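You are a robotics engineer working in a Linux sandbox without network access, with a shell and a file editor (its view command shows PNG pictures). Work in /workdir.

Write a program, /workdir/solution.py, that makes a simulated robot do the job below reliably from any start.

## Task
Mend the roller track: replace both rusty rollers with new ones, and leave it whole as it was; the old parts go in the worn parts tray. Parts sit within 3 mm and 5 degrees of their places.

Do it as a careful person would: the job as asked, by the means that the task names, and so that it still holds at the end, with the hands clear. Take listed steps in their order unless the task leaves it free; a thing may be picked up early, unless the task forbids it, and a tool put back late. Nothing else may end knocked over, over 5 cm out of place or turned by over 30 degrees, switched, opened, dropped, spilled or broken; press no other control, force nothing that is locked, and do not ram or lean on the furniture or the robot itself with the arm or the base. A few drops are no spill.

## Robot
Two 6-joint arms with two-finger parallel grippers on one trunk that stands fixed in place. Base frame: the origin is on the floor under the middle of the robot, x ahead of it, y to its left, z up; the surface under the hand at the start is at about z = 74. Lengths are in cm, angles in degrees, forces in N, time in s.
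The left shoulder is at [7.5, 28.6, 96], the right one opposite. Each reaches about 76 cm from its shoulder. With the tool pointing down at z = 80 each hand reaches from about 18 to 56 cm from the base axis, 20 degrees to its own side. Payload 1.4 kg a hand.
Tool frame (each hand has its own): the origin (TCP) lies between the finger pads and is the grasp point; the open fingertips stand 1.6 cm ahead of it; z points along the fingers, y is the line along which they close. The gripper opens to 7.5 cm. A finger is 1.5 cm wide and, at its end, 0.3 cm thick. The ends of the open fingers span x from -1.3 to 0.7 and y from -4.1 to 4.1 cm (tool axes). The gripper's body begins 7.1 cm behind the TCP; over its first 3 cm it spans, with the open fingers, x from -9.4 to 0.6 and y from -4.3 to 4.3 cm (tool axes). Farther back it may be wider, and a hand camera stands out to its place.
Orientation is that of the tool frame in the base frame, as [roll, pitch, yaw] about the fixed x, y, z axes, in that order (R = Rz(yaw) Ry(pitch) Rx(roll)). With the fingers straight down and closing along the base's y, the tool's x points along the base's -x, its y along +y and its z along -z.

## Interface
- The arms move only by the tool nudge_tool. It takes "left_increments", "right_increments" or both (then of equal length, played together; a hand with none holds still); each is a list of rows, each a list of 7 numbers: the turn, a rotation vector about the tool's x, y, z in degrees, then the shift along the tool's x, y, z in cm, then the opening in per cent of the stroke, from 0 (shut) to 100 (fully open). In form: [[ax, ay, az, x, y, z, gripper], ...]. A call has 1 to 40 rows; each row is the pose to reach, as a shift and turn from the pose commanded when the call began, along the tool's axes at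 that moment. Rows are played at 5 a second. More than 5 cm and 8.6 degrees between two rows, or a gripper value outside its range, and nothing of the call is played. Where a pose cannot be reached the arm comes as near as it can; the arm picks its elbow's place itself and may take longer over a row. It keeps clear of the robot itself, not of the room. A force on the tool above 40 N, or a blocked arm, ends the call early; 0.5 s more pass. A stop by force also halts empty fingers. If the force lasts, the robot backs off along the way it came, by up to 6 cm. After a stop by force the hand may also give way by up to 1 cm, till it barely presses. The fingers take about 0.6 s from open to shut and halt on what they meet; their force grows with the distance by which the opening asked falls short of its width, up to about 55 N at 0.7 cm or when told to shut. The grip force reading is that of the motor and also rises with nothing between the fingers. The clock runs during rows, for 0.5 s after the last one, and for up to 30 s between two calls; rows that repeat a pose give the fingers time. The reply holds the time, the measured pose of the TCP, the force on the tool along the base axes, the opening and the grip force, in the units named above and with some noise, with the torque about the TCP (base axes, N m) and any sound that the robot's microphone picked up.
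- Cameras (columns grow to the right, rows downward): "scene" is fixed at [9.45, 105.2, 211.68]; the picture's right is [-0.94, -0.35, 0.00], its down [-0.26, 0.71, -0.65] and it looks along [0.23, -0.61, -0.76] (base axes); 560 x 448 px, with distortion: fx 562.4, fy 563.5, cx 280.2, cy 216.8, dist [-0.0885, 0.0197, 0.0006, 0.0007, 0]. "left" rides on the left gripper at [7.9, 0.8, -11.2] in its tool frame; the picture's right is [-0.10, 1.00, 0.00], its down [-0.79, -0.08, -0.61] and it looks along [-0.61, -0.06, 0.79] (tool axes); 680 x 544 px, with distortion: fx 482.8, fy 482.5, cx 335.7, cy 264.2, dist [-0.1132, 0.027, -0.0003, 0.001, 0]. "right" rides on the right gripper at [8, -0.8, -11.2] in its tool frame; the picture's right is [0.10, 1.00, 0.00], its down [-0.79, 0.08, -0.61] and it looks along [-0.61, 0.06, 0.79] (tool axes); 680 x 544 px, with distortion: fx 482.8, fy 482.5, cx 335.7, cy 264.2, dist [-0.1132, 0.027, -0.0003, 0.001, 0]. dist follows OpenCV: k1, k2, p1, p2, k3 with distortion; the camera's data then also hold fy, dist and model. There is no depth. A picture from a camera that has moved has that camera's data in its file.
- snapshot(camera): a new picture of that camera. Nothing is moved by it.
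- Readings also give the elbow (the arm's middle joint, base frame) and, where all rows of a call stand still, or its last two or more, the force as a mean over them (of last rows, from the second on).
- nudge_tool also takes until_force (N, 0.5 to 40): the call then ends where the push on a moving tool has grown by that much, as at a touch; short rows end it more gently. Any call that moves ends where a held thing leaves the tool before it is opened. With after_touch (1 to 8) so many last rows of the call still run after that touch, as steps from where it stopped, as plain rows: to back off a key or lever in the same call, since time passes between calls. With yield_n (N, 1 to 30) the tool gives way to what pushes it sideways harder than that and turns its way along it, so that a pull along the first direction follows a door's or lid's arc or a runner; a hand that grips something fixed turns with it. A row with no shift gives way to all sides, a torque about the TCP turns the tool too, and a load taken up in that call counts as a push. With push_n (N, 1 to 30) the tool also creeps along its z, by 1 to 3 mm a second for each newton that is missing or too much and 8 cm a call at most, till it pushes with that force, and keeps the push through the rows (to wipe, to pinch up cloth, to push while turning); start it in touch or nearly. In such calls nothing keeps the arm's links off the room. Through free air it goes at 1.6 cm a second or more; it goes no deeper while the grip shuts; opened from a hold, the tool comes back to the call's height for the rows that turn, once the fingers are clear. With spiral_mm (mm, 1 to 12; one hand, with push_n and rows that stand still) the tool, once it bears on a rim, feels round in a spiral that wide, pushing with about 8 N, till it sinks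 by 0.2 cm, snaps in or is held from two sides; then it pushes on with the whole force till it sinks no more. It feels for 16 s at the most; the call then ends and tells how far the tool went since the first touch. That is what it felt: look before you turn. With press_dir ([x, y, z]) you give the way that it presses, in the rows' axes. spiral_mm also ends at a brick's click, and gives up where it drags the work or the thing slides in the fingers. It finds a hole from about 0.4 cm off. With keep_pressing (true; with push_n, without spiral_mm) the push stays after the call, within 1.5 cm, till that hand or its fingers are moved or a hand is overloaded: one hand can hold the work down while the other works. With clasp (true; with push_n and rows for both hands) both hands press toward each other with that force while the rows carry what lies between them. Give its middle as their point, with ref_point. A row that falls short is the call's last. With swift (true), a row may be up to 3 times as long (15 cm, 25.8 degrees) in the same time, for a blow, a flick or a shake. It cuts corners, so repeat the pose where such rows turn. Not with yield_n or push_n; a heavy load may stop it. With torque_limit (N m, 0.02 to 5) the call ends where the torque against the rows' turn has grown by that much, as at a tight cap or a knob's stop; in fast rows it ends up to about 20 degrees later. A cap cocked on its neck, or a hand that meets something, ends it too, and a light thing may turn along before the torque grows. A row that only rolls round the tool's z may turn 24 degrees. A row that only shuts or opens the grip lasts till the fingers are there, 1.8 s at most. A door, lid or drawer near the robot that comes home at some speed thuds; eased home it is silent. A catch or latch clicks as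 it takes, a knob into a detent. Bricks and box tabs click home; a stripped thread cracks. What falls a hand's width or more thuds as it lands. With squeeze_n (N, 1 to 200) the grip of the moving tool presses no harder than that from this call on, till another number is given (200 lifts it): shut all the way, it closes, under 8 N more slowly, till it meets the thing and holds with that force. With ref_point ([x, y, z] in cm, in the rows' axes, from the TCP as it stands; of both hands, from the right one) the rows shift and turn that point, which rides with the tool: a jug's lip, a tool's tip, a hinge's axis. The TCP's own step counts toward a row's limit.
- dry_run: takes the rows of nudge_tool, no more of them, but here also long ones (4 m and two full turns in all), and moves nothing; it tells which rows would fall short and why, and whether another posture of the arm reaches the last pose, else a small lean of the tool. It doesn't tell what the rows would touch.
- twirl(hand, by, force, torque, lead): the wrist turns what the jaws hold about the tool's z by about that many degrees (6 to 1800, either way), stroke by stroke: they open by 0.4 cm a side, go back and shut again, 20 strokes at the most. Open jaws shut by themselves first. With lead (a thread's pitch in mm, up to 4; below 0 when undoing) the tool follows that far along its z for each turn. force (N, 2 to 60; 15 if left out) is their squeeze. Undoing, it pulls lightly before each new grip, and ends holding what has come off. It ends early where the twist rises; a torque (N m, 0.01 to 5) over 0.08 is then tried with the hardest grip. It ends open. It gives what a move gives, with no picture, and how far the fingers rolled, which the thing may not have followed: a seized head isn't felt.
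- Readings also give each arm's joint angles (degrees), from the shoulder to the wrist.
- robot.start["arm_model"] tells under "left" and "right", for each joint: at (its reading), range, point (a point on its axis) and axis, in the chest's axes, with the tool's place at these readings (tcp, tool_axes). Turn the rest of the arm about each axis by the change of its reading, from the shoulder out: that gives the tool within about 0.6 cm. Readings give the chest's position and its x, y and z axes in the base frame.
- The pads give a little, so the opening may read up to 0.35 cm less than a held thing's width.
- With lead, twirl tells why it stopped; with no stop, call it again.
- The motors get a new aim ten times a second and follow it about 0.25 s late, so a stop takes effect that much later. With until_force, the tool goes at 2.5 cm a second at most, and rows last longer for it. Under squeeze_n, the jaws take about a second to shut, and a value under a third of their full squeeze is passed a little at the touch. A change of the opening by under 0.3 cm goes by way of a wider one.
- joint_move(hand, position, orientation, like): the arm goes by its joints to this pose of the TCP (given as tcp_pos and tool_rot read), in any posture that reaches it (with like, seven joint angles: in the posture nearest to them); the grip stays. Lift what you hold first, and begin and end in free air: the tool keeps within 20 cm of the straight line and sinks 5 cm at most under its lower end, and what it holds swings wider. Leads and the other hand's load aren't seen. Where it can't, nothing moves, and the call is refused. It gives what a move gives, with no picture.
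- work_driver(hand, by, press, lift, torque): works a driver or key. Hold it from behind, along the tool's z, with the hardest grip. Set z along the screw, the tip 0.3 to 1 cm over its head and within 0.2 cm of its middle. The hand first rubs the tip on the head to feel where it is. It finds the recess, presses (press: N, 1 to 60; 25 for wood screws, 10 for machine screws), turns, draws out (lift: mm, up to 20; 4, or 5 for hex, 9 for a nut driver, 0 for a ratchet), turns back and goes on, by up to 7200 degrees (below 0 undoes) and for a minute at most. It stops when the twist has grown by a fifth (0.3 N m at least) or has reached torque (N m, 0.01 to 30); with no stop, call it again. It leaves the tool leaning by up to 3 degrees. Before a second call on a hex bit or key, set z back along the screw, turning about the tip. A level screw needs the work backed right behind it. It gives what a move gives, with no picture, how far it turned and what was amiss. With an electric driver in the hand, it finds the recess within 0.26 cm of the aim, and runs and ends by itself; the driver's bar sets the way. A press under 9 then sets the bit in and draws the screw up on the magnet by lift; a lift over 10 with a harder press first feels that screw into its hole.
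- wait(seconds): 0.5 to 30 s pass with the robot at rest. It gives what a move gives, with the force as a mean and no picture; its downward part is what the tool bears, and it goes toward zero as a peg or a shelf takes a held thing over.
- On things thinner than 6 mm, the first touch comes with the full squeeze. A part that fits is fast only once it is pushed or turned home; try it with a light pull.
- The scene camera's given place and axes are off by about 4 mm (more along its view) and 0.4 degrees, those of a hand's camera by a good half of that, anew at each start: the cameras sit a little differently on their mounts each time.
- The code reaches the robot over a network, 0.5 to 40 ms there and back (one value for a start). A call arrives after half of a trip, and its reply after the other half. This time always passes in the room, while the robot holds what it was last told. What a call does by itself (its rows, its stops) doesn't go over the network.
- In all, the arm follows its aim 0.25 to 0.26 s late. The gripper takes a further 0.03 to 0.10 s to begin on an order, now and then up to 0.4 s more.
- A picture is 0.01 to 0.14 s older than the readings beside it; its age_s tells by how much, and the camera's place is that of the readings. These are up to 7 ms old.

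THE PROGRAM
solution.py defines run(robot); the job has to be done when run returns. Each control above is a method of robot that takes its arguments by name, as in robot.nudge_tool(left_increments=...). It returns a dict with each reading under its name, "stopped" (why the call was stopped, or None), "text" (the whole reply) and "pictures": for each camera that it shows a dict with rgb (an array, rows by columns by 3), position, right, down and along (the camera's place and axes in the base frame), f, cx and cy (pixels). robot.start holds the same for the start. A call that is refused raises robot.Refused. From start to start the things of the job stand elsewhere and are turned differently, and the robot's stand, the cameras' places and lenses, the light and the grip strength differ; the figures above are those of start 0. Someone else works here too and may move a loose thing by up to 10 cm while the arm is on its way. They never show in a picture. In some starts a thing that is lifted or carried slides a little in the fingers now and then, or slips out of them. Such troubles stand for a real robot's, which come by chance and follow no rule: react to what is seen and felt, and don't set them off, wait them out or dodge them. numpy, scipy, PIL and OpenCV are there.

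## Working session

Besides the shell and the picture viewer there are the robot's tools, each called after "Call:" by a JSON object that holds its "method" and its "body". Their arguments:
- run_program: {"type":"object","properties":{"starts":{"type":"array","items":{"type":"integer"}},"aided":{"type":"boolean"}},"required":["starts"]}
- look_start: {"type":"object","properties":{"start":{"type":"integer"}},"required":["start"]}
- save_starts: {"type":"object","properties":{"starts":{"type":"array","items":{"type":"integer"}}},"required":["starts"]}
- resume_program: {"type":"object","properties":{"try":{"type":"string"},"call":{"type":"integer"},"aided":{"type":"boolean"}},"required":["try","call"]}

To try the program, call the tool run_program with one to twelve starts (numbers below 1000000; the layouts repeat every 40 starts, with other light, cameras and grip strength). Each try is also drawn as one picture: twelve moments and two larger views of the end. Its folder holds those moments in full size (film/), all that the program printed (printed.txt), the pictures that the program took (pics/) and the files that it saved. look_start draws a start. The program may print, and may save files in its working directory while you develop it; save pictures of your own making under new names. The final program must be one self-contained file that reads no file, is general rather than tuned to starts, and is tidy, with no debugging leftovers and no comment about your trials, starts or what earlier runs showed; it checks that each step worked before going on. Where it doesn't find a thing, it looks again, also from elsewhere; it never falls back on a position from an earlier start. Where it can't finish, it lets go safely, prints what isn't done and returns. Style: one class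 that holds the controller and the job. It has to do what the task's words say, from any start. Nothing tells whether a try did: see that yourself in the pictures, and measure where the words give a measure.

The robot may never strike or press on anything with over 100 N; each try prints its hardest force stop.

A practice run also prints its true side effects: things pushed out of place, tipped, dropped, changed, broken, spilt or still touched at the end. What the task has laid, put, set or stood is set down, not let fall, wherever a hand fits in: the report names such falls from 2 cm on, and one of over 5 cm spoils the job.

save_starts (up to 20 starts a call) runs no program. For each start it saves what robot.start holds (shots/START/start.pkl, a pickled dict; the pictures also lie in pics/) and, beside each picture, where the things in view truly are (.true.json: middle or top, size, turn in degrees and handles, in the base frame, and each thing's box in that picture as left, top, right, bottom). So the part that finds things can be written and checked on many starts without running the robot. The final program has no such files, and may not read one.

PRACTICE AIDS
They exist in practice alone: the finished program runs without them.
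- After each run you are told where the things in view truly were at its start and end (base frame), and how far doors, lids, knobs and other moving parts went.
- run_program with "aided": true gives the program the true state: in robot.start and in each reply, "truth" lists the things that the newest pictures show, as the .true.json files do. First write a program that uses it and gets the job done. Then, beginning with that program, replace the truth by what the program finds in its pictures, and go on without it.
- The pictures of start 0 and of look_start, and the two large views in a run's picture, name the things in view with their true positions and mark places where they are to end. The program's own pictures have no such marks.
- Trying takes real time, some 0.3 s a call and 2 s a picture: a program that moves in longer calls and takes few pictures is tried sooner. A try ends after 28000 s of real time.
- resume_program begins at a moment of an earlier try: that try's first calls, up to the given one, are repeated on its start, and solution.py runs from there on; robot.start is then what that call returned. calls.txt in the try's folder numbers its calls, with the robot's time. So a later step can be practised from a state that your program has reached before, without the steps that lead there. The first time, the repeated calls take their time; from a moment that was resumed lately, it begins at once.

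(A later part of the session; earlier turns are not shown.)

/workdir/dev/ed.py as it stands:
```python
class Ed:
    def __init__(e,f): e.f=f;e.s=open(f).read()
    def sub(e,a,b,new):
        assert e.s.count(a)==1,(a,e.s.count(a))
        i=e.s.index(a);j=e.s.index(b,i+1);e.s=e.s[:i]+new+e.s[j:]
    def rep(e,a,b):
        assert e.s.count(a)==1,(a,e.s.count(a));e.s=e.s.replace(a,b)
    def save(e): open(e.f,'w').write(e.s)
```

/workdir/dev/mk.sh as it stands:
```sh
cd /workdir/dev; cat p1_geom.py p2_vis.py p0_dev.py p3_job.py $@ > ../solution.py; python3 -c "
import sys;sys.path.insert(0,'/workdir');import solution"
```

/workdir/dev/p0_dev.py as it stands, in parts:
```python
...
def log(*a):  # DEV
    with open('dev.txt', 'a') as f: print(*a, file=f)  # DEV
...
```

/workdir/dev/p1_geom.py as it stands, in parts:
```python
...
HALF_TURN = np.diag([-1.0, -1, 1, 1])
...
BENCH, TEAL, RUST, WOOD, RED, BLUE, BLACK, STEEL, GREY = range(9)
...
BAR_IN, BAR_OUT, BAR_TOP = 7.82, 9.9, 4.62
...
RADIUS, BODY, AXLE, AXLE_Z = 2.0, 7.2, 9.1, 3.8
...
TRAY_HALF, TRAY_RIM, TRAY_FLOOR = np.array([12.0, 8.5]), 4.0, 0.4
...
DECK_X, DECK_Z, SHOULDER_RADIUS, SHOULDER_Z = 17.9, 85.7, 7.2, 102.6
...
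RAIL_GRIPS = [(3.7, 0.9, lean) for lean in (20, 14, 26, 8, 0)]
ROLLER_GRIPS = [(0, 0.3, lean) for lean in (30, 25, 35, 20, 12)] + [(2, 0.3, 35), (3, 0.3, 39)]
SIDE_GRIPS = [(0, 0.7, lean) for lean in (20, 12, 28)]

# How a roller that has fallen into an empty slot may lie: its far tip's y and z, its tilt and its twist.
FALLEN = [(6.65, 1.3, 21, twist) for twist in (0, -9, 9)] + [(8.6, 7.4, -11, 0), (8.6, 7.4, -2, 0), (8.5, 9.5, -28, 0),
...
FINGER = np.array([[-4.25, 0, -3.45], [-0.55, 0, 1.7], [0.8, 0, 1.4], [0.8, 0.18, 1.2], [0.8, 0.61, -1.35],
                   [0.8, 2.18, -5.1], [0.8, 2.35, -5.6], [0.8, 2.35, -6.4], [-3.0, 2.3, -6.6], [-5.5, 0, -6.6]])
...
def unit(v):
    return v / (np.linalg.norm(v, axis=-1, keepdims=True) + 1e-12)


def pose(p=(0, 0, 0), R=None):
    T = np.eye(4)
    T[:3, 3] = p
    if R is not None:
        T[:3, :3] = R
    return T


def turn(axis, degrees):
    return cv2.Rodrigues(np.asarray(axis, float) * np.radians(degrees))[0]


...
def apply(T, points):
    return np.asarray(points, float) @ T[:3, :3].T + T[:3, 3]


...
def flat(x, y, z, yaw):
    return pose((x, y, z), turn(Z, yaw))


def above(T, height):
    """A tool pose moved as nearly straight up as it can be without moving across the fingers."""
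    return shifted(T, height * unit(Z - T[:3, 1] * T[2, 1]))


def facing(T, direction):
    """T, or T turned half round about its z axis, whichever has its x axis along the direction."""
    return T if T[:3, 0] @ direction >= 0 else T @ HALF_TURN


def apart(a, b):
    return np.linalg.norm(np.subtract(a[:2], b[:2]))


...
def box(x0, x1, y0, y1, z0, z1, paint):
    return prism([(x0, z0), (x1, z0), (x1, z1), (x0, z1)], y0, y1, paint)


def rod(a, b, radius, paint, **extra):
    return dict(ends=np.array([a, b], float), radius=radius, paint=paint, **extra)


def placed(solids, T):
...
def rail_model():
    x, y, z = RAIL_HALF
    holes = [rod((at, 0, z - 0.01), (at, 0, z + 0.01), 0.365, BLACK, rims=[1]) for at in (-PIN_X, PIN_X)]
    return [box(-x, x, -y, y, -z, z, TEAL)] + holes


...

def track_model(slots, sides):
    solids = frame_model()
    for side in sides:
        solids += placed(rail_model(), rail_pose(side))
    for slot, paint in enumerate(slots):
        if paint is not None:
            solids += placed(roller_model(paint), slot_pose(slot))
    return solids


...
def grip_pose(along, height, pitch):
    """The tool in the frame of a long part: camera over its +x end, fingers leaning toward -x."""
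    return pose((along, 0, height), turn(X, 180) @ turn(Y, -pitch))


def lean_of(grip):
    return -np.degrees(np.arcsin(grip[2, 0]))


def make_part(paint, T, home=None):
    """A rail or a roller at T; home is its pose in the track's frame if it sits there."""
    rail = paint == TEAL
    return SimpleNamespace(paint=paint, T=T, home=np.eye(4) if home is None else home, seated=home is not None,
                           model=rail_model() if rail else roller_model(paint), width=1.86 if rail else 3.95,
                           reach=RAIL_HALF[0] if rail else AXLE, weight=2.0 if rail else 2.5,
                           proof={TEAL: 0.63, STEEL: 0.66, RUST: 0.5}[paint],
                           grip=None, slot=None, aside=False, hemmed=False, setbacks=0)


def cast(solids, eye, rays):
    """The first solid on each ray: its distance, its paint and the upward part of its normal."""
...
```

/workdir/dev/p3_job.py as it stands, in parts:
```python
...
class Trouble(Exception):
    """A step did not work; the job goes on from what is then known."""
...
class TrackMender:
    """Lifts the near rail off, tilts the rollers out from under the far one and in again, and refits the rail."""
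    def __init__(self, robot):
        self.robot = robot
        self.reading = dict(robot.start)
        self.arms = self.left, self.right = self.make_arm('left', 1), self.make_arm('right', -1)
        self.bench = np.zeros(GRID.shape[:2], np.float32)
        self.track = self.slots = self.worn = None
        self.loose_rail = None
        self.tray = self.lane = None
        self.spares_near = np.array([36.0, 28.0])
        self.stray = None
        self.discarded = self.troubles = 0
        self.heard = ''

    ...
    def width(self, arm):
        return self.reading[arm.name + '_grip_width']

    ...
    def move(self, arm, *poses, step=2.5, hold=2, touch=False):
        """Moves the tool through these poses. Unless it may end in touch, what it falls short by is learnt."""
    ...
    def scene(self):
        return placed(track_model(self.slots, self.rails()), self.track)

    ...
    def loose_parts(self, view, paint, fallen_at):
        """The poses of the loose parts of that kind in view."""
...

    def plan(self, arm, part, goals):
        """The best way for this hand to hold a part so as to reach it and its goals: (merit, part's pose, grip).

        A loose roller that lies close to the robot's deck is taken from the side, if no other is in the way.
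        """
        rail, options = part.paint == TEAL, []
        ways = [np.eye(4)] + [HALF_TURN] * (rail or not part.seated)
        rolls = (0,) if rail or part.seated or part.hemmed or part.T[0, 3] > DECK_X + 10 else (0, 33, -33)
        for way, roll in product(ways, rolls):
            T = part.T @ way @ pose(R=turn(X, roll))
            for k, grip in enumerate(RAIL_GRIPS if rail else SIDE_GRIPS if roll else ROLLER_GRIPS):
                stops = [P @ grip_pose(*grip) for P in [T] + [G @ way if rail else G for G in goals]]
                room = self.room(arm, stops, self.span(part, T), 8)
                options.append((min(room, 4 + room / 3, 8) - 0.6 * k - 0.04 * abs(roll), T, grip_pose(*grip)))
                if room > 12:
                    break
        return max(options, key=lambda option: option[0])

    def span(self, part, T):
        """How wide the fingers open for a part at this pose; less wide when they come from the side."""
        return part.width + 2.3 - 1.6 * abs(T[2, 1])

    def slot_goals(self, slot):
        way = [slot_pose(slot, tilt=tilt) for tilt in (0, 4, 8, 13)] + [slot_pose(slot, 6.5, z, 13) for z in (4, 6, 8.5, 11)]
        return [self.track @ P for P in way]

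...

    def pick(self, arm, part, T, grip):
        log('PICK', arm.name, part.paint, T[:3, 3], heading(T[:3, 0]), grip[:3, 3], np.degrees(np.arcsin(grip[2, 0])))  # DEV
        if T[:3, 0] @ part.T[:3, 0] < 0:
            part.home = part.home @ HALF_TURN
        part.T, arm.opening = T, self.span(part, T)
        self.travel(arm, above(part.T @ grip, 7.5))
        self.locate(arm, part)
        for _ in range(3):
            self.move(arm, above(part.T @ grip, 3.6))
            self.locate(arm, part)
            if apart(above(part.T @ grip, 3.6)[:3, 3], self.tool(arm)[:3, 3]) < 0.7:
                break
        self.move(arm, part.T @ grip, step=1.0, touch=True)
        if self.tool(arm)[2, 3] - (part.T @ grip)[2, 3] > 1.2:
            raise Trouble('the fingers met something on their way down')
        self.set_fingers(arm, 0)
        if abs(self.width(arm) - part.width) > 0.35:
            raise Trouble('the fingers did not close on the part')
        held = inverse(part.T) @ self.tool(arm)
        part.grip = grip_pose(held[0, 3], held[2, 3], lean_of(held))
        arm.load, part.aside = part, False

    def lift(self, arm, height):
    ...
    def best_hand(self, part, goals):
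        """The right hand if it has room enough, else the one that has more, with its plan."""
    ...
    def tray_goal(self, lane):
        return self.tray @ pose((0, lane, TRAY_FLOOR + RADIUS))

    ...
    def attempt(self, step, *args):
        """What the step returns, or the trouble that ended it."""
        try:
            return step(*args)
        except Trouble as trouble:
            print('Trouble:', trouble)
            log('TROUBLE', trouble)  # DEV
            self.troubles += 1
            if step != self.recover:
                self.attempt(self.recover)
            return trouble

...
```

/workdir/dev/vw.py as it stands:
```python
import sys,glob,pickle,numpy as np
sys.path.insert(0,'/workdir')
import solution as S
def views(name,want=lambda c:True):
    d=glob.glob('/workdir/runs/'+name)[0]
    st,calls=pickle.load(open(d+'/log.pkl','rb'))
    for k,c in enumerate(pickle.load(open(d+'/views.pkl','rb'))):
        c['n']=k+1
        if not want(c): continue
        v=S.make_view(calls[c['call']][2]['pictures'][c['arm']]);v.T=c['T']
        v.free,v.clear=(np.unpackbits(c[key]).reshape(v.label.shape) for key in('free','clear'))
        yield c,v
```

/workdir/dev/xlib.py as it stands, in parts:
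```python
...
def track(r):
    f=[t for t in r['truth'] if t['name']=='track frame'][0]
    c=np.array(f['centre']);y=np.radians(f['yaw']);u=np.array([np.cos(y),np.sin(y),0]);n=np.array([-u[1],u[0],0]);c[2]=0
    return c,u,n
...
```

```bash
cd /workdir/dev; cp ../solution.py ../tmp/sol018.py; for f in p1_geom p2_vis p3_job; do cp $f.py ${f}_018.py; done; cat > e60.py <<'E'
from ed import Ed
e=Ed('p1_geom.py')
e.rep('''SIDE_GRIPS = [(0, 0.7, lean) for lean in (20, 12, 28)]
''','''SIDE_GRIPS = [(0, 0.7, lean) for lean in (20, 12, 28)]
END_GRIPS = [(along, 0.4, lean) for along in (-2.5, 2.5, -4.5, 4.5) for lean in (30, 18)]
''')
e.rep('''def track_model(slots, sides):
''','''def tray_walls():
    """The tray's walls, made thicker than they are because its pose is known only roughly."""
    x, y = TRAY_HALF - 0.2
    return ([box(s * x - 0.6, s * x + 0.6, -y, y, 0, TRAY_RIM, RED) for s in (-1, 1)]
            + [box(-x, x, s * y - 0.6, s * y + 0.6, 0, TRAY_RIM, RED) for s in (-1, 1)])


def track_model(slots, sides):
''')
e.rep("width=1.86 if rail else 3.95","width=1.86 if rail else 3.93")
e.save()
e=Ed('p3_job.py')
e.rep("        self.stray = None\n        self.discarded","        self.stray = None\n        self.snags = []\n        self.discarded")
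e.sub('''    def plan(self, arm, part, goals):''','''    def span(self''','''    def hindrance(self, T, opening):
        """How deep, on the mean, the fingers would dip into known things as they come down to this pose and close."""
        solids = self.scene() + placed(tray_walls(), self.tray) + self.snags
        solids += placed([box(x - 0.8, x + 0.8, -BAR_IN, BAR_IN, 0, 2, BLUE) for x in (-16.2, 16.2)], self.track)
        solids += placed(rail_model(), self.loose_rail.T) if self.loose_rail else []
        sweep = [[x, side * y, z] for side in (-1, 1) for x, out, z in FINGER[:4]
                 for y in np.linspace(RADIUS + 0.1, opening / 2 + out + 0.4, 4)]
        eye = above(T, 500)[:3, 3]
        rays = apply(T, sweep) - eye
        return np.clip(np.linalg.norm(rays, axis=1) - cast(solids, eye, unit(rays))[0], 0, 2).mean()

    def plan(self, arm, part, goals):
        """The best way for this hand to hold a part so as to reach it and its goals: (merit, part's pose, grip).

        A loose roller may be taken from the side or near an end, where the robot's deck or other things are in the way.
        """
        rail, options = part.paint == TEAL, []
        loose = not rail and not part.seated
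        ways = [np.eye(4)] + [HALF_TURN] * (rail or loose)
        rolls = (0, 33, -33) if loose and not part.hemmed and part.T[0, 3] < DECK_X + 10 else (0,)
        grips = RAIL_GRIPS if rail else ROLLER_GRIPS + END_GRIPS * (loose and (part.paint == RUST or not goals))
        for way, roll in product(ways, rolls):
            T = part.T @ way @ pose(R=turn(X, roll))
            for k, grip in enumerate(SIDE_GRIPS if roll else grips):
                stops = [P @ grip_pose(*grip) for P in [T] + [G @ way if rail else G for G in goals]]
                room = self.room(arm, stops, self.span(part, T), 8)
                hindrance = self.hindrance(stops[0], self.span(part, T)) if loose else 0
                worth = min(room, 4 + room / 3, 8) - 0.6 * min(k, 4 + k / 4) - 0.04 * abs(roll) - 30 * hindrance
                options.append((worth, T, grip_pose(*grip)))
                if room > 12 and not hindrance:
                    break
        return max(options, key=lambda option: option[0])

''')
e.rep('''        self.move(arm, part.T @ grip, step=1.0, touch=True)
''','''        self.snags.append(rod(*apply(part.T @ grip, [(0, -4, 0.5), (0, 4, 0.5)]), 1.1, GREY))
        self.move(arm, part.T @ grip, step=1.0, touch=True)
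''')
e.rep('''        if abs(self.width(arm) - part.width) > 0.35:
            raise Trouble('the fingers did not close on the part')
''','''        if not -0.3 < self.width(arm) - part.width < 0.17:
            raise Trouble('the fingers did not close on the part alone')
''')
e.rep("        arm.load, part.aside = part, False\n","        arm.load, part.aside, self.snags = part, False, []\n")
e.rep('''    def pick(self, arm, part, T, grip):
''','''    def pick(self, arm, part, T, grip):
        """Takes hold of a part. Where that fails, the fingers' place stays noted as a snag, so that the next try differs."""
''')
e.rep("            self.troubles += 1\n","            self.troubles += 4 if isinstance(trouble, NotFound) else 1\n")
e.save()
E
python3 e60.py; sh mk.sh; cat t51.py
```

```text
import sys,glob,pickle,json,time,numpy as np
sys.path.insert(0,'/workdir')
import solution as S
S.log=lambda *a:None
from types import SimpleNamespace as N
class Done(Exception): pass
for n in (map(int,sys.argv[1:]) if sys.argv[1:] else range(40)):
    st=pickle.load(open(f'/workdir/shots/{n}/start.pkl','rb'))
    tr=json.load(open(glob.glob(f'/workdir/shots/{n}/pics/*scene*.true.json')[0]))['things']
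    f=[t for t in tr if t['name']=='track frame'][0]
    m=S.TrackMender(N(start=st));m.track=S.flat(*f['centre'][:2],74,f['yaw']);m.slots=[7,None,7,None,7];m.worn=[1,3]
    o='';t0=time.time()
    part=S.make_part(S.TEAL,m.track@S.rail_pose(),S.rail_pose())
    arm,(room,T,g)=m.best_hand(part,[]);o+=' rail %s %.1f l%.0f'%(arm.name[0],room,S.lean_of(g))
    for s in(1,3):
        part=S.make_part(S.RUST,m.track@S.slot_pose(s),S.slot_pose(s))
        room,T,g=m.plan(m.right,part,m.slot_goals(s));o+=' R %.1f l%.0f'%(room,S.lean_of(g))
    P=[S.flat(*t['centre'],t['yaw']+90) for t in tr if t['name']=='track roller' and t['centre'][2]<77.3]
    m.find_spot=lambda *a:1;m.lift=lambda *a:None
    def pick(arm,part,T,g):
        global o
        goals=[] if part.setbacks else m.slot_goals(part.slot)
        o+=' | x%.0f %s%s>%d %.1f roll %.0f l%.0f'%(T[0,3],arm.name[0],' PASS' if part.setbacks else '',part.slot,m.plan(arm,part,goals)[0],np.degrees(np.arcsin(T[2,1])),S.lean_of(g));m.slots[part.slot]=7
    def tk(k):
        global o
        o+=' SHIFT';return N()
    m.pick=pick;m.take_roller=tk
    for k in range(2):
        parts=[S.make_part(S.STEEL,T) for T in P]
        for part,other in zip(parts,parts[::-1]): part.hemmed=other.T[0,3]>part.T[0,3]
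        taken=m.take_loose(parts,True);P=[p.T for p in parts if p is not taken]
    print(n,'x%.0f'%m.track[0,3],o,'%.1fs'%(time.time()-t0),flush=True)
```

```bash
cd /workdir/dev; sed -i "s/m.worn=\[1,3\]$/m.worn=[1,3];ty=[t for t in tr if t['name']=='worn parts tray' and 'centre' in t][0];m.tray=S.flat(*ty['centre'][:2],74,ty['yaw']+90)/" t51.py
cat > t62.py <<'E'
import sys,pickle,numpy as np,time
from vw import views,S
from types import SimpleNamespace as N
S.log=lambda *a:None
for d,n,paint,fa,tray in (('018_start59',17,2,(52,-31),(50,-39.5,171)),('018_start61',20,7,(49,15),(50,-39.5,171)),('018_start62',17,2,(59,-37),(61,-50.5,171))):
    st=pickle.load(open('/workdir/runs/'+d+'/log.pkl','rb'))[0];m=S.TrackMender(N(start=st))
    for c,v in views(d,lambda c:c['n']==n):
        m.track,m.slots=c['track'],c['slots'];m.loose_rail=N(T=m.track@S.pose((0,-16,1.2)));m.tray=S.flat(*tray[:2],74,tray[2]);m.lane=3.8;m.worn=[1,3]
        T=min(m.loose_parts(v,paint,np.array(fa)),key=lambda T:S.apart(T[:3,3],fa))
        print(d,T[:3,3],T[:3,0])
        T=S.facing(T,-S.X)
        print('  ',[(g[0],g[2],round(m.hindrance(T@S.grip_pose(*g),6.23),2)) for g in S.ROLLER_GRIPS+S.END_GRIPS])
        for goals in ([m.tray_goal(3.8)] if paint==2 else m.slot_goals(3),[]):
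            t0=time.time();arm,(w,P,g)=m.best_hand(S.make_part(paint,T),goals);print('  ',len(goals),arm.name,round(w,1),P[:3,0],g[:3,3],S.lean_of(g).round(),time.time()-t0)
E
python3 t62.py; (python3 t51.py $(seq 0 19) > ../tmp/a.txt &  python3 t51.py $(seq 20 39) > ../tmp/b.txt; wait); cat ../tmp/a.txt ../tmp/b.txt | cut -c1-150
```

```text
018_start59 [ 51.4  -28.81  77.95] [-0.96 -0.05  0.26]
   [(0, 30, np.float64(0.26)), (0, 25, np.float64(0.27)), (0, 35, np.float64(0.26)), (0, 20, np.float64(0.26)), (0, 12, np.float64(0.26)), (2, 35, np.float64(0.13)), (3, 39, np.float64(0.05)), (-2.5, 30, np.float64(0.38)), (-2.5, 18, np.float64(0.38)), (2.5, 30, np.float64(0.06)), (2.5, 18, np.float64(0.06)), (-4.5, 30, np.float64(0.36)), (-4.5, 18, np.float64(0.41)), (4.5, 30, np.float64(0.0)), (4.5, 18, np.float64(0.0))]
   1 right 3.6 [-0.96 -0.05  0.26] [4.5 0.  0.4] 30.0 0.37342214584350586
   0 right 3.6 [-0.96 -0.05  0.26] [4.5 0.  0.4] 30.0 0.33002185821533203
018_start61 [47.66 15.51 75.87] [-0.96 -0.27  0.01]
   [(0, 30, np.float64(0.0)), (0, 25, np.float64(0.0)), (0, 35, np.float64(0.0)), (0, 20, np.float64(0.03)), (0, 12, np.float64(0.04)), (2, 35, np.float64(0.4)), (3, 39, np.float64(0.5)), (-2.5, 30, np.float64(0.0)), (-2.5, 18, np.float64(0.0)), (2.5, 30, np.float64(0.56)), (2.5, 18, np.float64(0.5)), (-4.5, 30, np.float64(0.0)), (-4.5, 18, np.float64(0.0)), (4.5, 30, np.float64(0.12)), (4.5, 18, np.float64(0.06))]
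   8 left -8.7 [-0.96 -0.27  0.01] [2.  0.  0.3] 35.0 0.8339011669158936
   0 left 4.0 [-0.96 -0.27  0.01] [-4.5  0.   0.4] 30.0 0.6374247074127197
018_start62 [ 58.51 -38.36  76.12] [-1.   -0.01  0.01]
   [(0, 30, np.float64(0.38)), (0, 25, np.float64(0.38)), (0, 35, np.float64(0.38)), (0, 20, np.float64(0.38)), (0, 12, np.float64(0.38)), (2, 35, np.float64(0.44)), (3, 39, np.float64(0.5)), (-2.5, 30, np.float64(0.23)), (-2.5, 18, np.float64(0.25)), (2.5, 30, np.float64(0.5)), (2.5, 18, np.float64(0.44)), (-4.5, 30, np.float64(0.08)), (-4.5, 18, np.float64(0.12)), (4.5, 30, np.float64(0.53)), (4.5, 18, np.float64(0.5))]
   1 right -12.6 [-1.   -0.01  0.01] [4.5 0.  0.4] 18.0 1.08335280418396
   0 right -6.7 [-1.   -0.01  0.01] [0.  0.  0.3] 20.0 0.8229420185089111
0 x49  rail r 8.0 l20 R 8.0 l30 R 8.0 l30 | x47 l PASS>3 8.0 roll 0 l30 | x40 l>1 6.8 roll 0 l30 5.4s
1 x37  rail r 8.0 l20 R 8.0 l30 R 8.0 l30 | x40 l>3 8.0 roll 0 l30 | x34 l>1 8.0 roll 0 l30 3.0s
2 x34  rail r 8.0 l20 R 7.9 l30 R 7.2 l25 | x35 l>3 7.5 roll 0 l30 | x28 l>1 3.7 roll 0 l12 4.7s
3 x50  rail r 8.0 l20 R 8.0 l30 R 8.0 l30 | x52 l PASS>3 8.0 roll 0 l30 | x46 l>1 3.8 roll 0 l39 6.1s
4 x44  rail r 8.0 l20 R 8.0 l30 R 8.0 l30 | x32 r>3 8.0 roll 0 l30 | x25 r>1 3.6 roll 0 l30 3.2s
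5 x42  rail r 8.0 l20 R 8.0 l30 R 8.0 l30 | x38 l>3 3.8 roll 0 l39 | x32 l>1 7.0 roll 0 l30 5.0s
6 x36  rail r 8.0 l20 R 8.0 l30 R 8.0 l30 | x41 l PASS>3 8.0 roll 0 l30 | x34 l>1 8.0 roll 0 l30 3.9s
7 x53  rail r 8.0 l20 R 6.6 l35 R 8.0 l30 | x54 l PASS>3 8.0 roll 0 l30 | x47 l>1 3.8 roll 0 l39 7.3s
8 x41  rail r 8.0 l20 R 8.0 l30 R 8.0 l30 | x34 l>3 8.0 roll 0 l30 | x29 l>1 3.8 roll 0 l12 4.7s
9 x42  rail r 8.0 l20 R 8.0 l30 R 8.0 l30 | x35 l>3 3.2 roll 0 l39 | x29 l>1 2.6 roll 0 l12 5.6s
10 x40  rail r 8.0 l20 R 8.0 l30 R 8.0 l30 | x42 l>3 8.0 roll 0 l30 | x36 l>1 8.0 roll 0 l30 2.9s
11 x43  rail r 8.0 l20 R 8.0 l30 R 8.0 l30 | x30 r>3 7.4 roll 0 l25 | x36 r>1 3.2 roll 0 l25 2.9s
12 x51  rail r 8.0 l20 R -17.4 l39 R 8.0 l30 | x44 l>3 3.8 roll 0 l39 | x38 l>1 8.0 roll 0 l30 5.7s
13 x51  rail r 8.0 l20 R 8.0 l30 R 8.0 l30 | x44 l PASS>3 8.0 roll 0 l30 | x38 l>1 5.4 roll 0 l35 6.1s
14 x51  rail r 8.0 l20 R 5.1 l35 R 8.0 l30 | x51 l PASS>3 8.0 roll 0 l30 | x44 l>1 8.0 roll 0 l30 5.7s
15 x51  rail r 8.0 l20 R 8.0 l30 R 8.0 l30 | x49 l PASS>3 8.0 roll 0 l30 | x43 l PASS>1 8.0 roll 0 l30 6.4s
16 x35  rail r 7.8 l20 R 7.8 l30 R 7.6 l30 | x30 r>3 7.4 roll 0 l25 | x37 l>1 8.0 roll 0 l30 3.7s
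17 x42  rail r 8.0 l20 R 8.0 l30 R 8.0 l30 | x33 l>3 7.4 roll 0 l30 | x27 l>1 6.7 roll 33 l20 5.7s
18 x31  rail l 3.0 l20 R 5.6 l12 R 5.1 l12 | x32 l>3 2.7 roll 0 l12 | x25 l>1 5.8 roll -33 l12 5.2s
19 x50  rail r 8.0 l20 R 8.0 l30 R 8.0 l30 | x45 l PASS>3 8.0 roll 0 l30 | x38 l>1 6.6 roll 0 l35 5.1s
20 x41  rail r 8.0 l20 R 8.0 l30 R 8.0 l30 | x46 l>3 4.8 roll 0 l35 | x40 l>1 8.0 roll 0 l30 4.8s
21 x48  rail r 8.0 l20 R 5.9 l35 R 8.0 l30 | x43 l>3 4.8 roll 0 l35 | x37 l>1 8.0 roll 0 l30 5.4sTraceback (most recent call last):
  File "/workdir/dev/t51.py", line 11, in <module>
    m=S.TrackMender(N(start=st));m.track=S.flat(*f['centre'][:2],74,f['yaw']);m.slots=[7,None,7,None,7];m.worn=[1,3];ty=[t for t in tr if t['name']=='worn parts tray' and 'centre' in t][0];m.tray=S.flat(*ty['centre'][:2],74,ty['yaw']+90)
                                                                                                                        ~~~~~~~~~~~~~~~~~~~~~~~~~~~~~~~~~~~~~~~~~~~~~~~~~~~~~~~~~~~~~~~~~^^^
IndexError: list index out of range
```

```bash
cd /workdir/dev; cat > e61.py <<'E'
from ed import Ed
e=Ed('p3_job.py')
e.sub('''    def plan(self, arm, part, goals):''','''    def slot_goals(self''','''    def span(self, part, T, grip):
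        """How wide the fingers open for a part at this pose, less where other things are near, and what that costs."""
        wide, narrow = part.width + 2.3 - 1.6 * abs(T[2, 1]), part.width + 1.2
        if part.paint == TEAL or part.seated or not self.hindrance(T @ grip, wide):
            return wide, 0
        return narrow, 1 + 30 * self.hindrance(T @ grip, narrow)

    def plan(self, arm, part, goals):
        """The best way for this hand to hold a part so as to reach it and its goals: (merit, part's pose, grip).

        A loose roller may be taken from the side or near an end, where the robot's deck or other things are in the way.
        """
        rail, options = part.paint == TEAL, []
        loose = not rail and not part.seated
        ways = [np.eye(4)] + [HALF_TURN] * (rail or loose)
        rolls = (0, 33, -33) if loose and not part.hemmed and part.T[0, 3] < DECK_X + 10 else (0,)
        grips = RAIL_GRIPS if rail else ROLLER_GRIPS + END_GRIPS * (loose and (part.paint == RUST or not goals))
        for way, roll in product(ways, rolls):
            T = part.T @ way @ pose(R=turn(X, roll))
            for k, grip in enumerate(grip_pose(*grip) for grip in (SIDE_GRIPS if roll else grips)):
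                opening, cost = self.span(part, T, grip)
                room = self.room(arm, [P @ grip for P in [T] + [G @ way if rail else G for G in goals]], opening, 8)
                options.append((min(room, 4 + room / 3, 8) - cost - 0.6 * min(k, 4.5 + k / 4) - 0.04 * abs(roll), T, grip))
                if room > 12 and not cost:
                    break
        return max(options, key=lambda option: option[0])

''')
e.rep("part.T, arm.opening = T, self.span(part, T)","part.T, arm.opening = T, self.span(part, T, grip)[0]")
e.save()
E
python3 e61.py; sh mk.sh; sed -i "s/and 'centre' in t\]\[0\];/and 'centre' in t]+[dict(centre=[50,-50],yaw=0)];ty=ty[0];/" t51.py; python3 t62.py | grep -v float64;  (python3 t51.py $(seq 22 30) > ../tmp/a.txt &  python3 t51.py $(seq 31 39) > ../tmp/b.txt; wait); cat ../tmp/a.txt ../tmp/b.txt | cut -c1-150
```

```text
018_start59 [ 51.4  -28.81  77.95] [-0.96 -0.05  0.26]
   1 right 2.3 [-0.96 -0.05  0.26] [4.5 0.  0.4] 30.0 1.0661463737487793
   0 right 2.3 [-0.96 -0.05  0.26] [4.5 0.  0.4] 30.0 0.8631515502929688
018_start61 [47.66 15.51 75.87] [-0.96 -0.27  0.01]
   8 left -6.9 [-0.96 -0.27  0.01] [2.  0.  0.3] 35.0 0.9111859798431396
   0 left 3.7 [-0.96 -0.27  0.01] [-4.5  0.   0.4] 30.0 0.7712962627410889
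018_start62 [ 58.51 -38.36  76.12] [-1.   -0.01  0.01]
   1 right -12.1 [-1.   -0.01  0.01] [0.  0.  0.3] 30.0 1.3472890853881836
   0 right -4.0 [-1.   -0.01  0.01] [0.  0.  0.3] 20.0 1.012329339981079
22 x51  rail r 8.0 l20 R 8.0 l30 R 8.0 l30 | x50 l PASS>3 8.0 roll 0 l30 | x44 l PASS>1 8.0 roll 0 l30 7.2s
23 x42  rail r 8.0 l20 R 8.0 l30 R 8.0 l30 | x45 l>3 8.0 roll 0 l30 | x39 l>1 8.0 roll 0 l30 4.0s
24 x51  rail r 8.0 l20 R 6.6 l35 R 8.0 l30 | x50 l PASS>3 8.0 roll 0 l30 | x43 l>1 8.0 roll 0 l30 5.5s
25 x49  rail r 8.0 l20 R 8.0 l30 R 8.0 l30 | x48 l PASS>3 8.0 roll 0 l30 | x42 l>1 8.0 roll 0 l30 5.8s
26 x51  rail r 8.0 l20 R 7.4 l30 R 8.0 l30 | x49 l PASS>3 8.0 roll 0 l30 | x43 l>1 8.0 roll 0 l30 5.5s
27 x46  rail r 8.0 l20 R 8.0 l30 R 8.0 l30 | x34 r>3 8.0 roll 0 l30 | x40 l PASS>1 8.0 roll 0 l30 3.6s
28 x51  rail r 8.0 l20 R 8.0 l30 R 8.0 l30 | x44 l PASS>3 8.0 roll 0 l30 | x37 l>1 6.6 roll 0 l35 5.7s
29 x55  rail r 8.0 l20 R 6.7 l30 R 8.0 l30 | x37 r>3 6.6 roll 0 l35 | x44 l PASS>1 8.0 roll 0 l30 5.6s
30 x36  rail r 8.0 l20 R 8.0 l30 R 8.0 l30 | x31 r>3 5.1 roll 0 l30 | x24 l>1 6.7 roll 33 l20 5.3s
31 x51  rail r 8.0 l20 R 3.5 l39 R 8.0 l30 | x46 l PASS>3 8.0 roll 0 l30 | x39 l>1 4.3 roll 0 l35 7.7s
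32 x38  rail r 8.0 l20 R 8.0 l30 R 8.0 l30 | x31 r>3 6.6 roll 0 l35 | x38 l>1 8.0 roll 0 l30 3.7s
33 x51  rail r 8.0 l20 R 8.0 l30 R 8.0 l30 | x48 l PASS>3 8.0 roll 0 l30 | x41 l>1 6.6 roll 0 l35 6.3s
34 x42  rail r 8.0 l20 R 8.0 l30 R 8.0 l30 | x38 r>3 8.0 roll 0 l30 | x44 l>1 4.8 roll 0 l35 4.7s
35 x40  rail r 8.0 l20 R 8.0 l30 R 8.0 l30 | x48 l>3 8.0 roll 0 l30 | x42 l>1 8.0 roll 0 l30 3.6s
36 x46  rail r 8.0 l20 R 8.0 l30 R 6.6 l35 | x43 l PASS>3 8.0 roll 0 l30 | x36 l>1 7.4 roll 0 l30 4.8s
37 x42  rail r 8.0 l20 R 8.0 l30 R 8.0 l30 | x46 l>3 8.0 roll 0 l30 | x40 l>1 8.0 roll 0 l30 3.1s
38 x32  rail r 1.0 l14 R 5.3 l12 R 5.6 l12 | x27 l>3 5.2 roll -33 l12 | x20 l>1 4.7 roll 33 l20 7.1s
39 x44  rail r 8.0 l20 R 8.0 l30 R 8.0 l30 | x37 r>3 3.4 roll 0 l39 | x44 l>1 4.8 roll 0 l35 4.9s
```

```bash
cd /workdir/runs; ls -d 0* | cut -c1-3 | uniq -c | tr '\n' ' '; echo; grep -l 'held thing left\|lost its part' */printed.txt | while read f; do d=$(dirname $f); echo "$d $(grep -h 'FAULT' $d/dev.txt | cut -c1-10) :: $(grep -h 'STOPPED.*held thing\|lost its part' $d/dev.txt | cut -c1-95 | tr '\n' '|') $(tail -2 $f | head -1 | cut -c1-25)"; done; cd ../dev; python3 sm.py 017 | cut -c1-250
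```

```text
      1 003       2 004       1 005       1 006       3 007       2 008      12 009      12 010       1 011      12 012      11 013       4 014       8 015      10 016      10 017      10 018 
007_start0  ::      raise Trouble(f'the {
009_start8  ::  Not done: the near rail i
010_start14  ::  Not done: slot 2 is empty
012_start14  :: STOPPED 42.4 [41.91 -6.12 85.41] [ 3.33 -8.42 11.41] 1 stopped in row 7 (right hand): the held | Trouble: the right arm st
012_start23  :: STOPPED 138.0 [42.86 37.48 86.81] [-35.95   9.92  12.81] 7 stopped in row 7 (left hand): the he| The track is mended and t
012_start28  :: STOPPED 233.2 [45.08 20.75 87.16] [-29.67   3.63  13.16] 7 stopped in row 7 (left hand): the he| The track is mended and t
013_start32 FAULT R1L  :: STOPPED 224.0 [ 23.58 -29.53  79.83] [ 14.14 -18.94   5.83] 7 stopped in row 6 (right hand): th| The track is mended and t
015_start32  :: TROUBLE the right hand has lost its part| Not done: slot 2 is empty
016_start39  :: STOPPED 249.4 [ 35.04 -19.07  86.49] [ 3.17 -9.02 12.49] 1 stopped in row 10 (right hand): the | The track is mended and t
018_start62 FAULT R2M  :: STOPPED 382.1 [44.99 14.42 82.65] [-33.08   1.13   8.65] 7 stopped in row 9 (left hand): the he| The track is mended and t
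017_start40 <R1> rT20[pop](lay 0,-16) rR30 DROP[-7.1, -1.1, 8.3] !the right arm stopped: injected!  !the roller met something in the tray! (lay 52,-13) rR25 rR30 rS39+= lS35+= rT20.[snap].
017_start41 <S2> rT20[pop](lay 2,18) rR30 rR20 lS30+= lS30 DROP[-34.8, -12.6, 7.1] !the left arm stopped: injected!  lS30+= rT20.[snap].
017_start42 <S1> !not all rollers of the track are in view!  !not all rollers of the track are in view!  rT20[pop](lay -0,16) rR30 rR25 lS30 DROP[-31.9, 0.2, 7.0] !the left arm stopped: injected!  lS30+= lS12+= rT20..[snap].
017_start43 <S2L> rT20[pop](lay 0,-17) rR30 rR30 lS30(lay -23,-15) rS30 DROP[6.2, -1.8, 8.8] !the right arm stopped: injected! ??? lS30(lay -23,-15) rS30x(5.1) !the roller does not come free!  !the roller has turned in the fingers! (lay -23,-15) rS30
017_start45 <S1> rT20[pop](lay 0,-17) rR30 rR25 lS35 DROP[-33.0, 4.3, 11.0] !the left arm stopped: injected!  lS35+= lS30+= rT26..[snap].
017_start48 <R2> rT20[pop](lay -3,-17) rR30 rR30 DROP[6.1, -1.9, 8.2] !the right arm stopped: injected!  rR30 lS30+= lS12+= lT20x.[snap].
017_start49 <R1L> rT20[pop](lay 4,-17) rR30 DROP[42.9, -9.7, 7.1] !the right arm stopped: injected!  rR30 lS35+= lS20+= rT14.[snap].
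017_start50 <S1> rT20[pop](lay -19,-17) rR30 rR30 lS30 DROP[-34.5, -1.8, 7.5] !the left arm stopped: injected!  lS30+= lS30+= rT20.[snap].
017_start51 <S2> rT20[pop](lay 0,-16) rR30 rR30 rS25+= rS30 DROP[-36.1, -2.7, 9.8] !the right arm stopped: injected!  rS30+= rT20.[snap].
017_start53 <S2L> rT20[pop](lay 0,-16) rR30 rR30 lS30(lay -23,-17) rS25 DROP[6.2, -1.7, 9.1] !the right arm stopped: injected! ??????? lS30(lay -23,-17) rS25x(5.0) !the roller does not come free!  !the roller has turned in the fingers! (lay -24,-17) grep: 007_start0/dev.txt: No such file or directory
grep: 007_start0/dev.txt: No such file or directory
```

```bash
cd /workdir/dev; echo "T1 T2 T1M T2M T2L T1M T2M" > fault.txt
```

```text
(no output)
```

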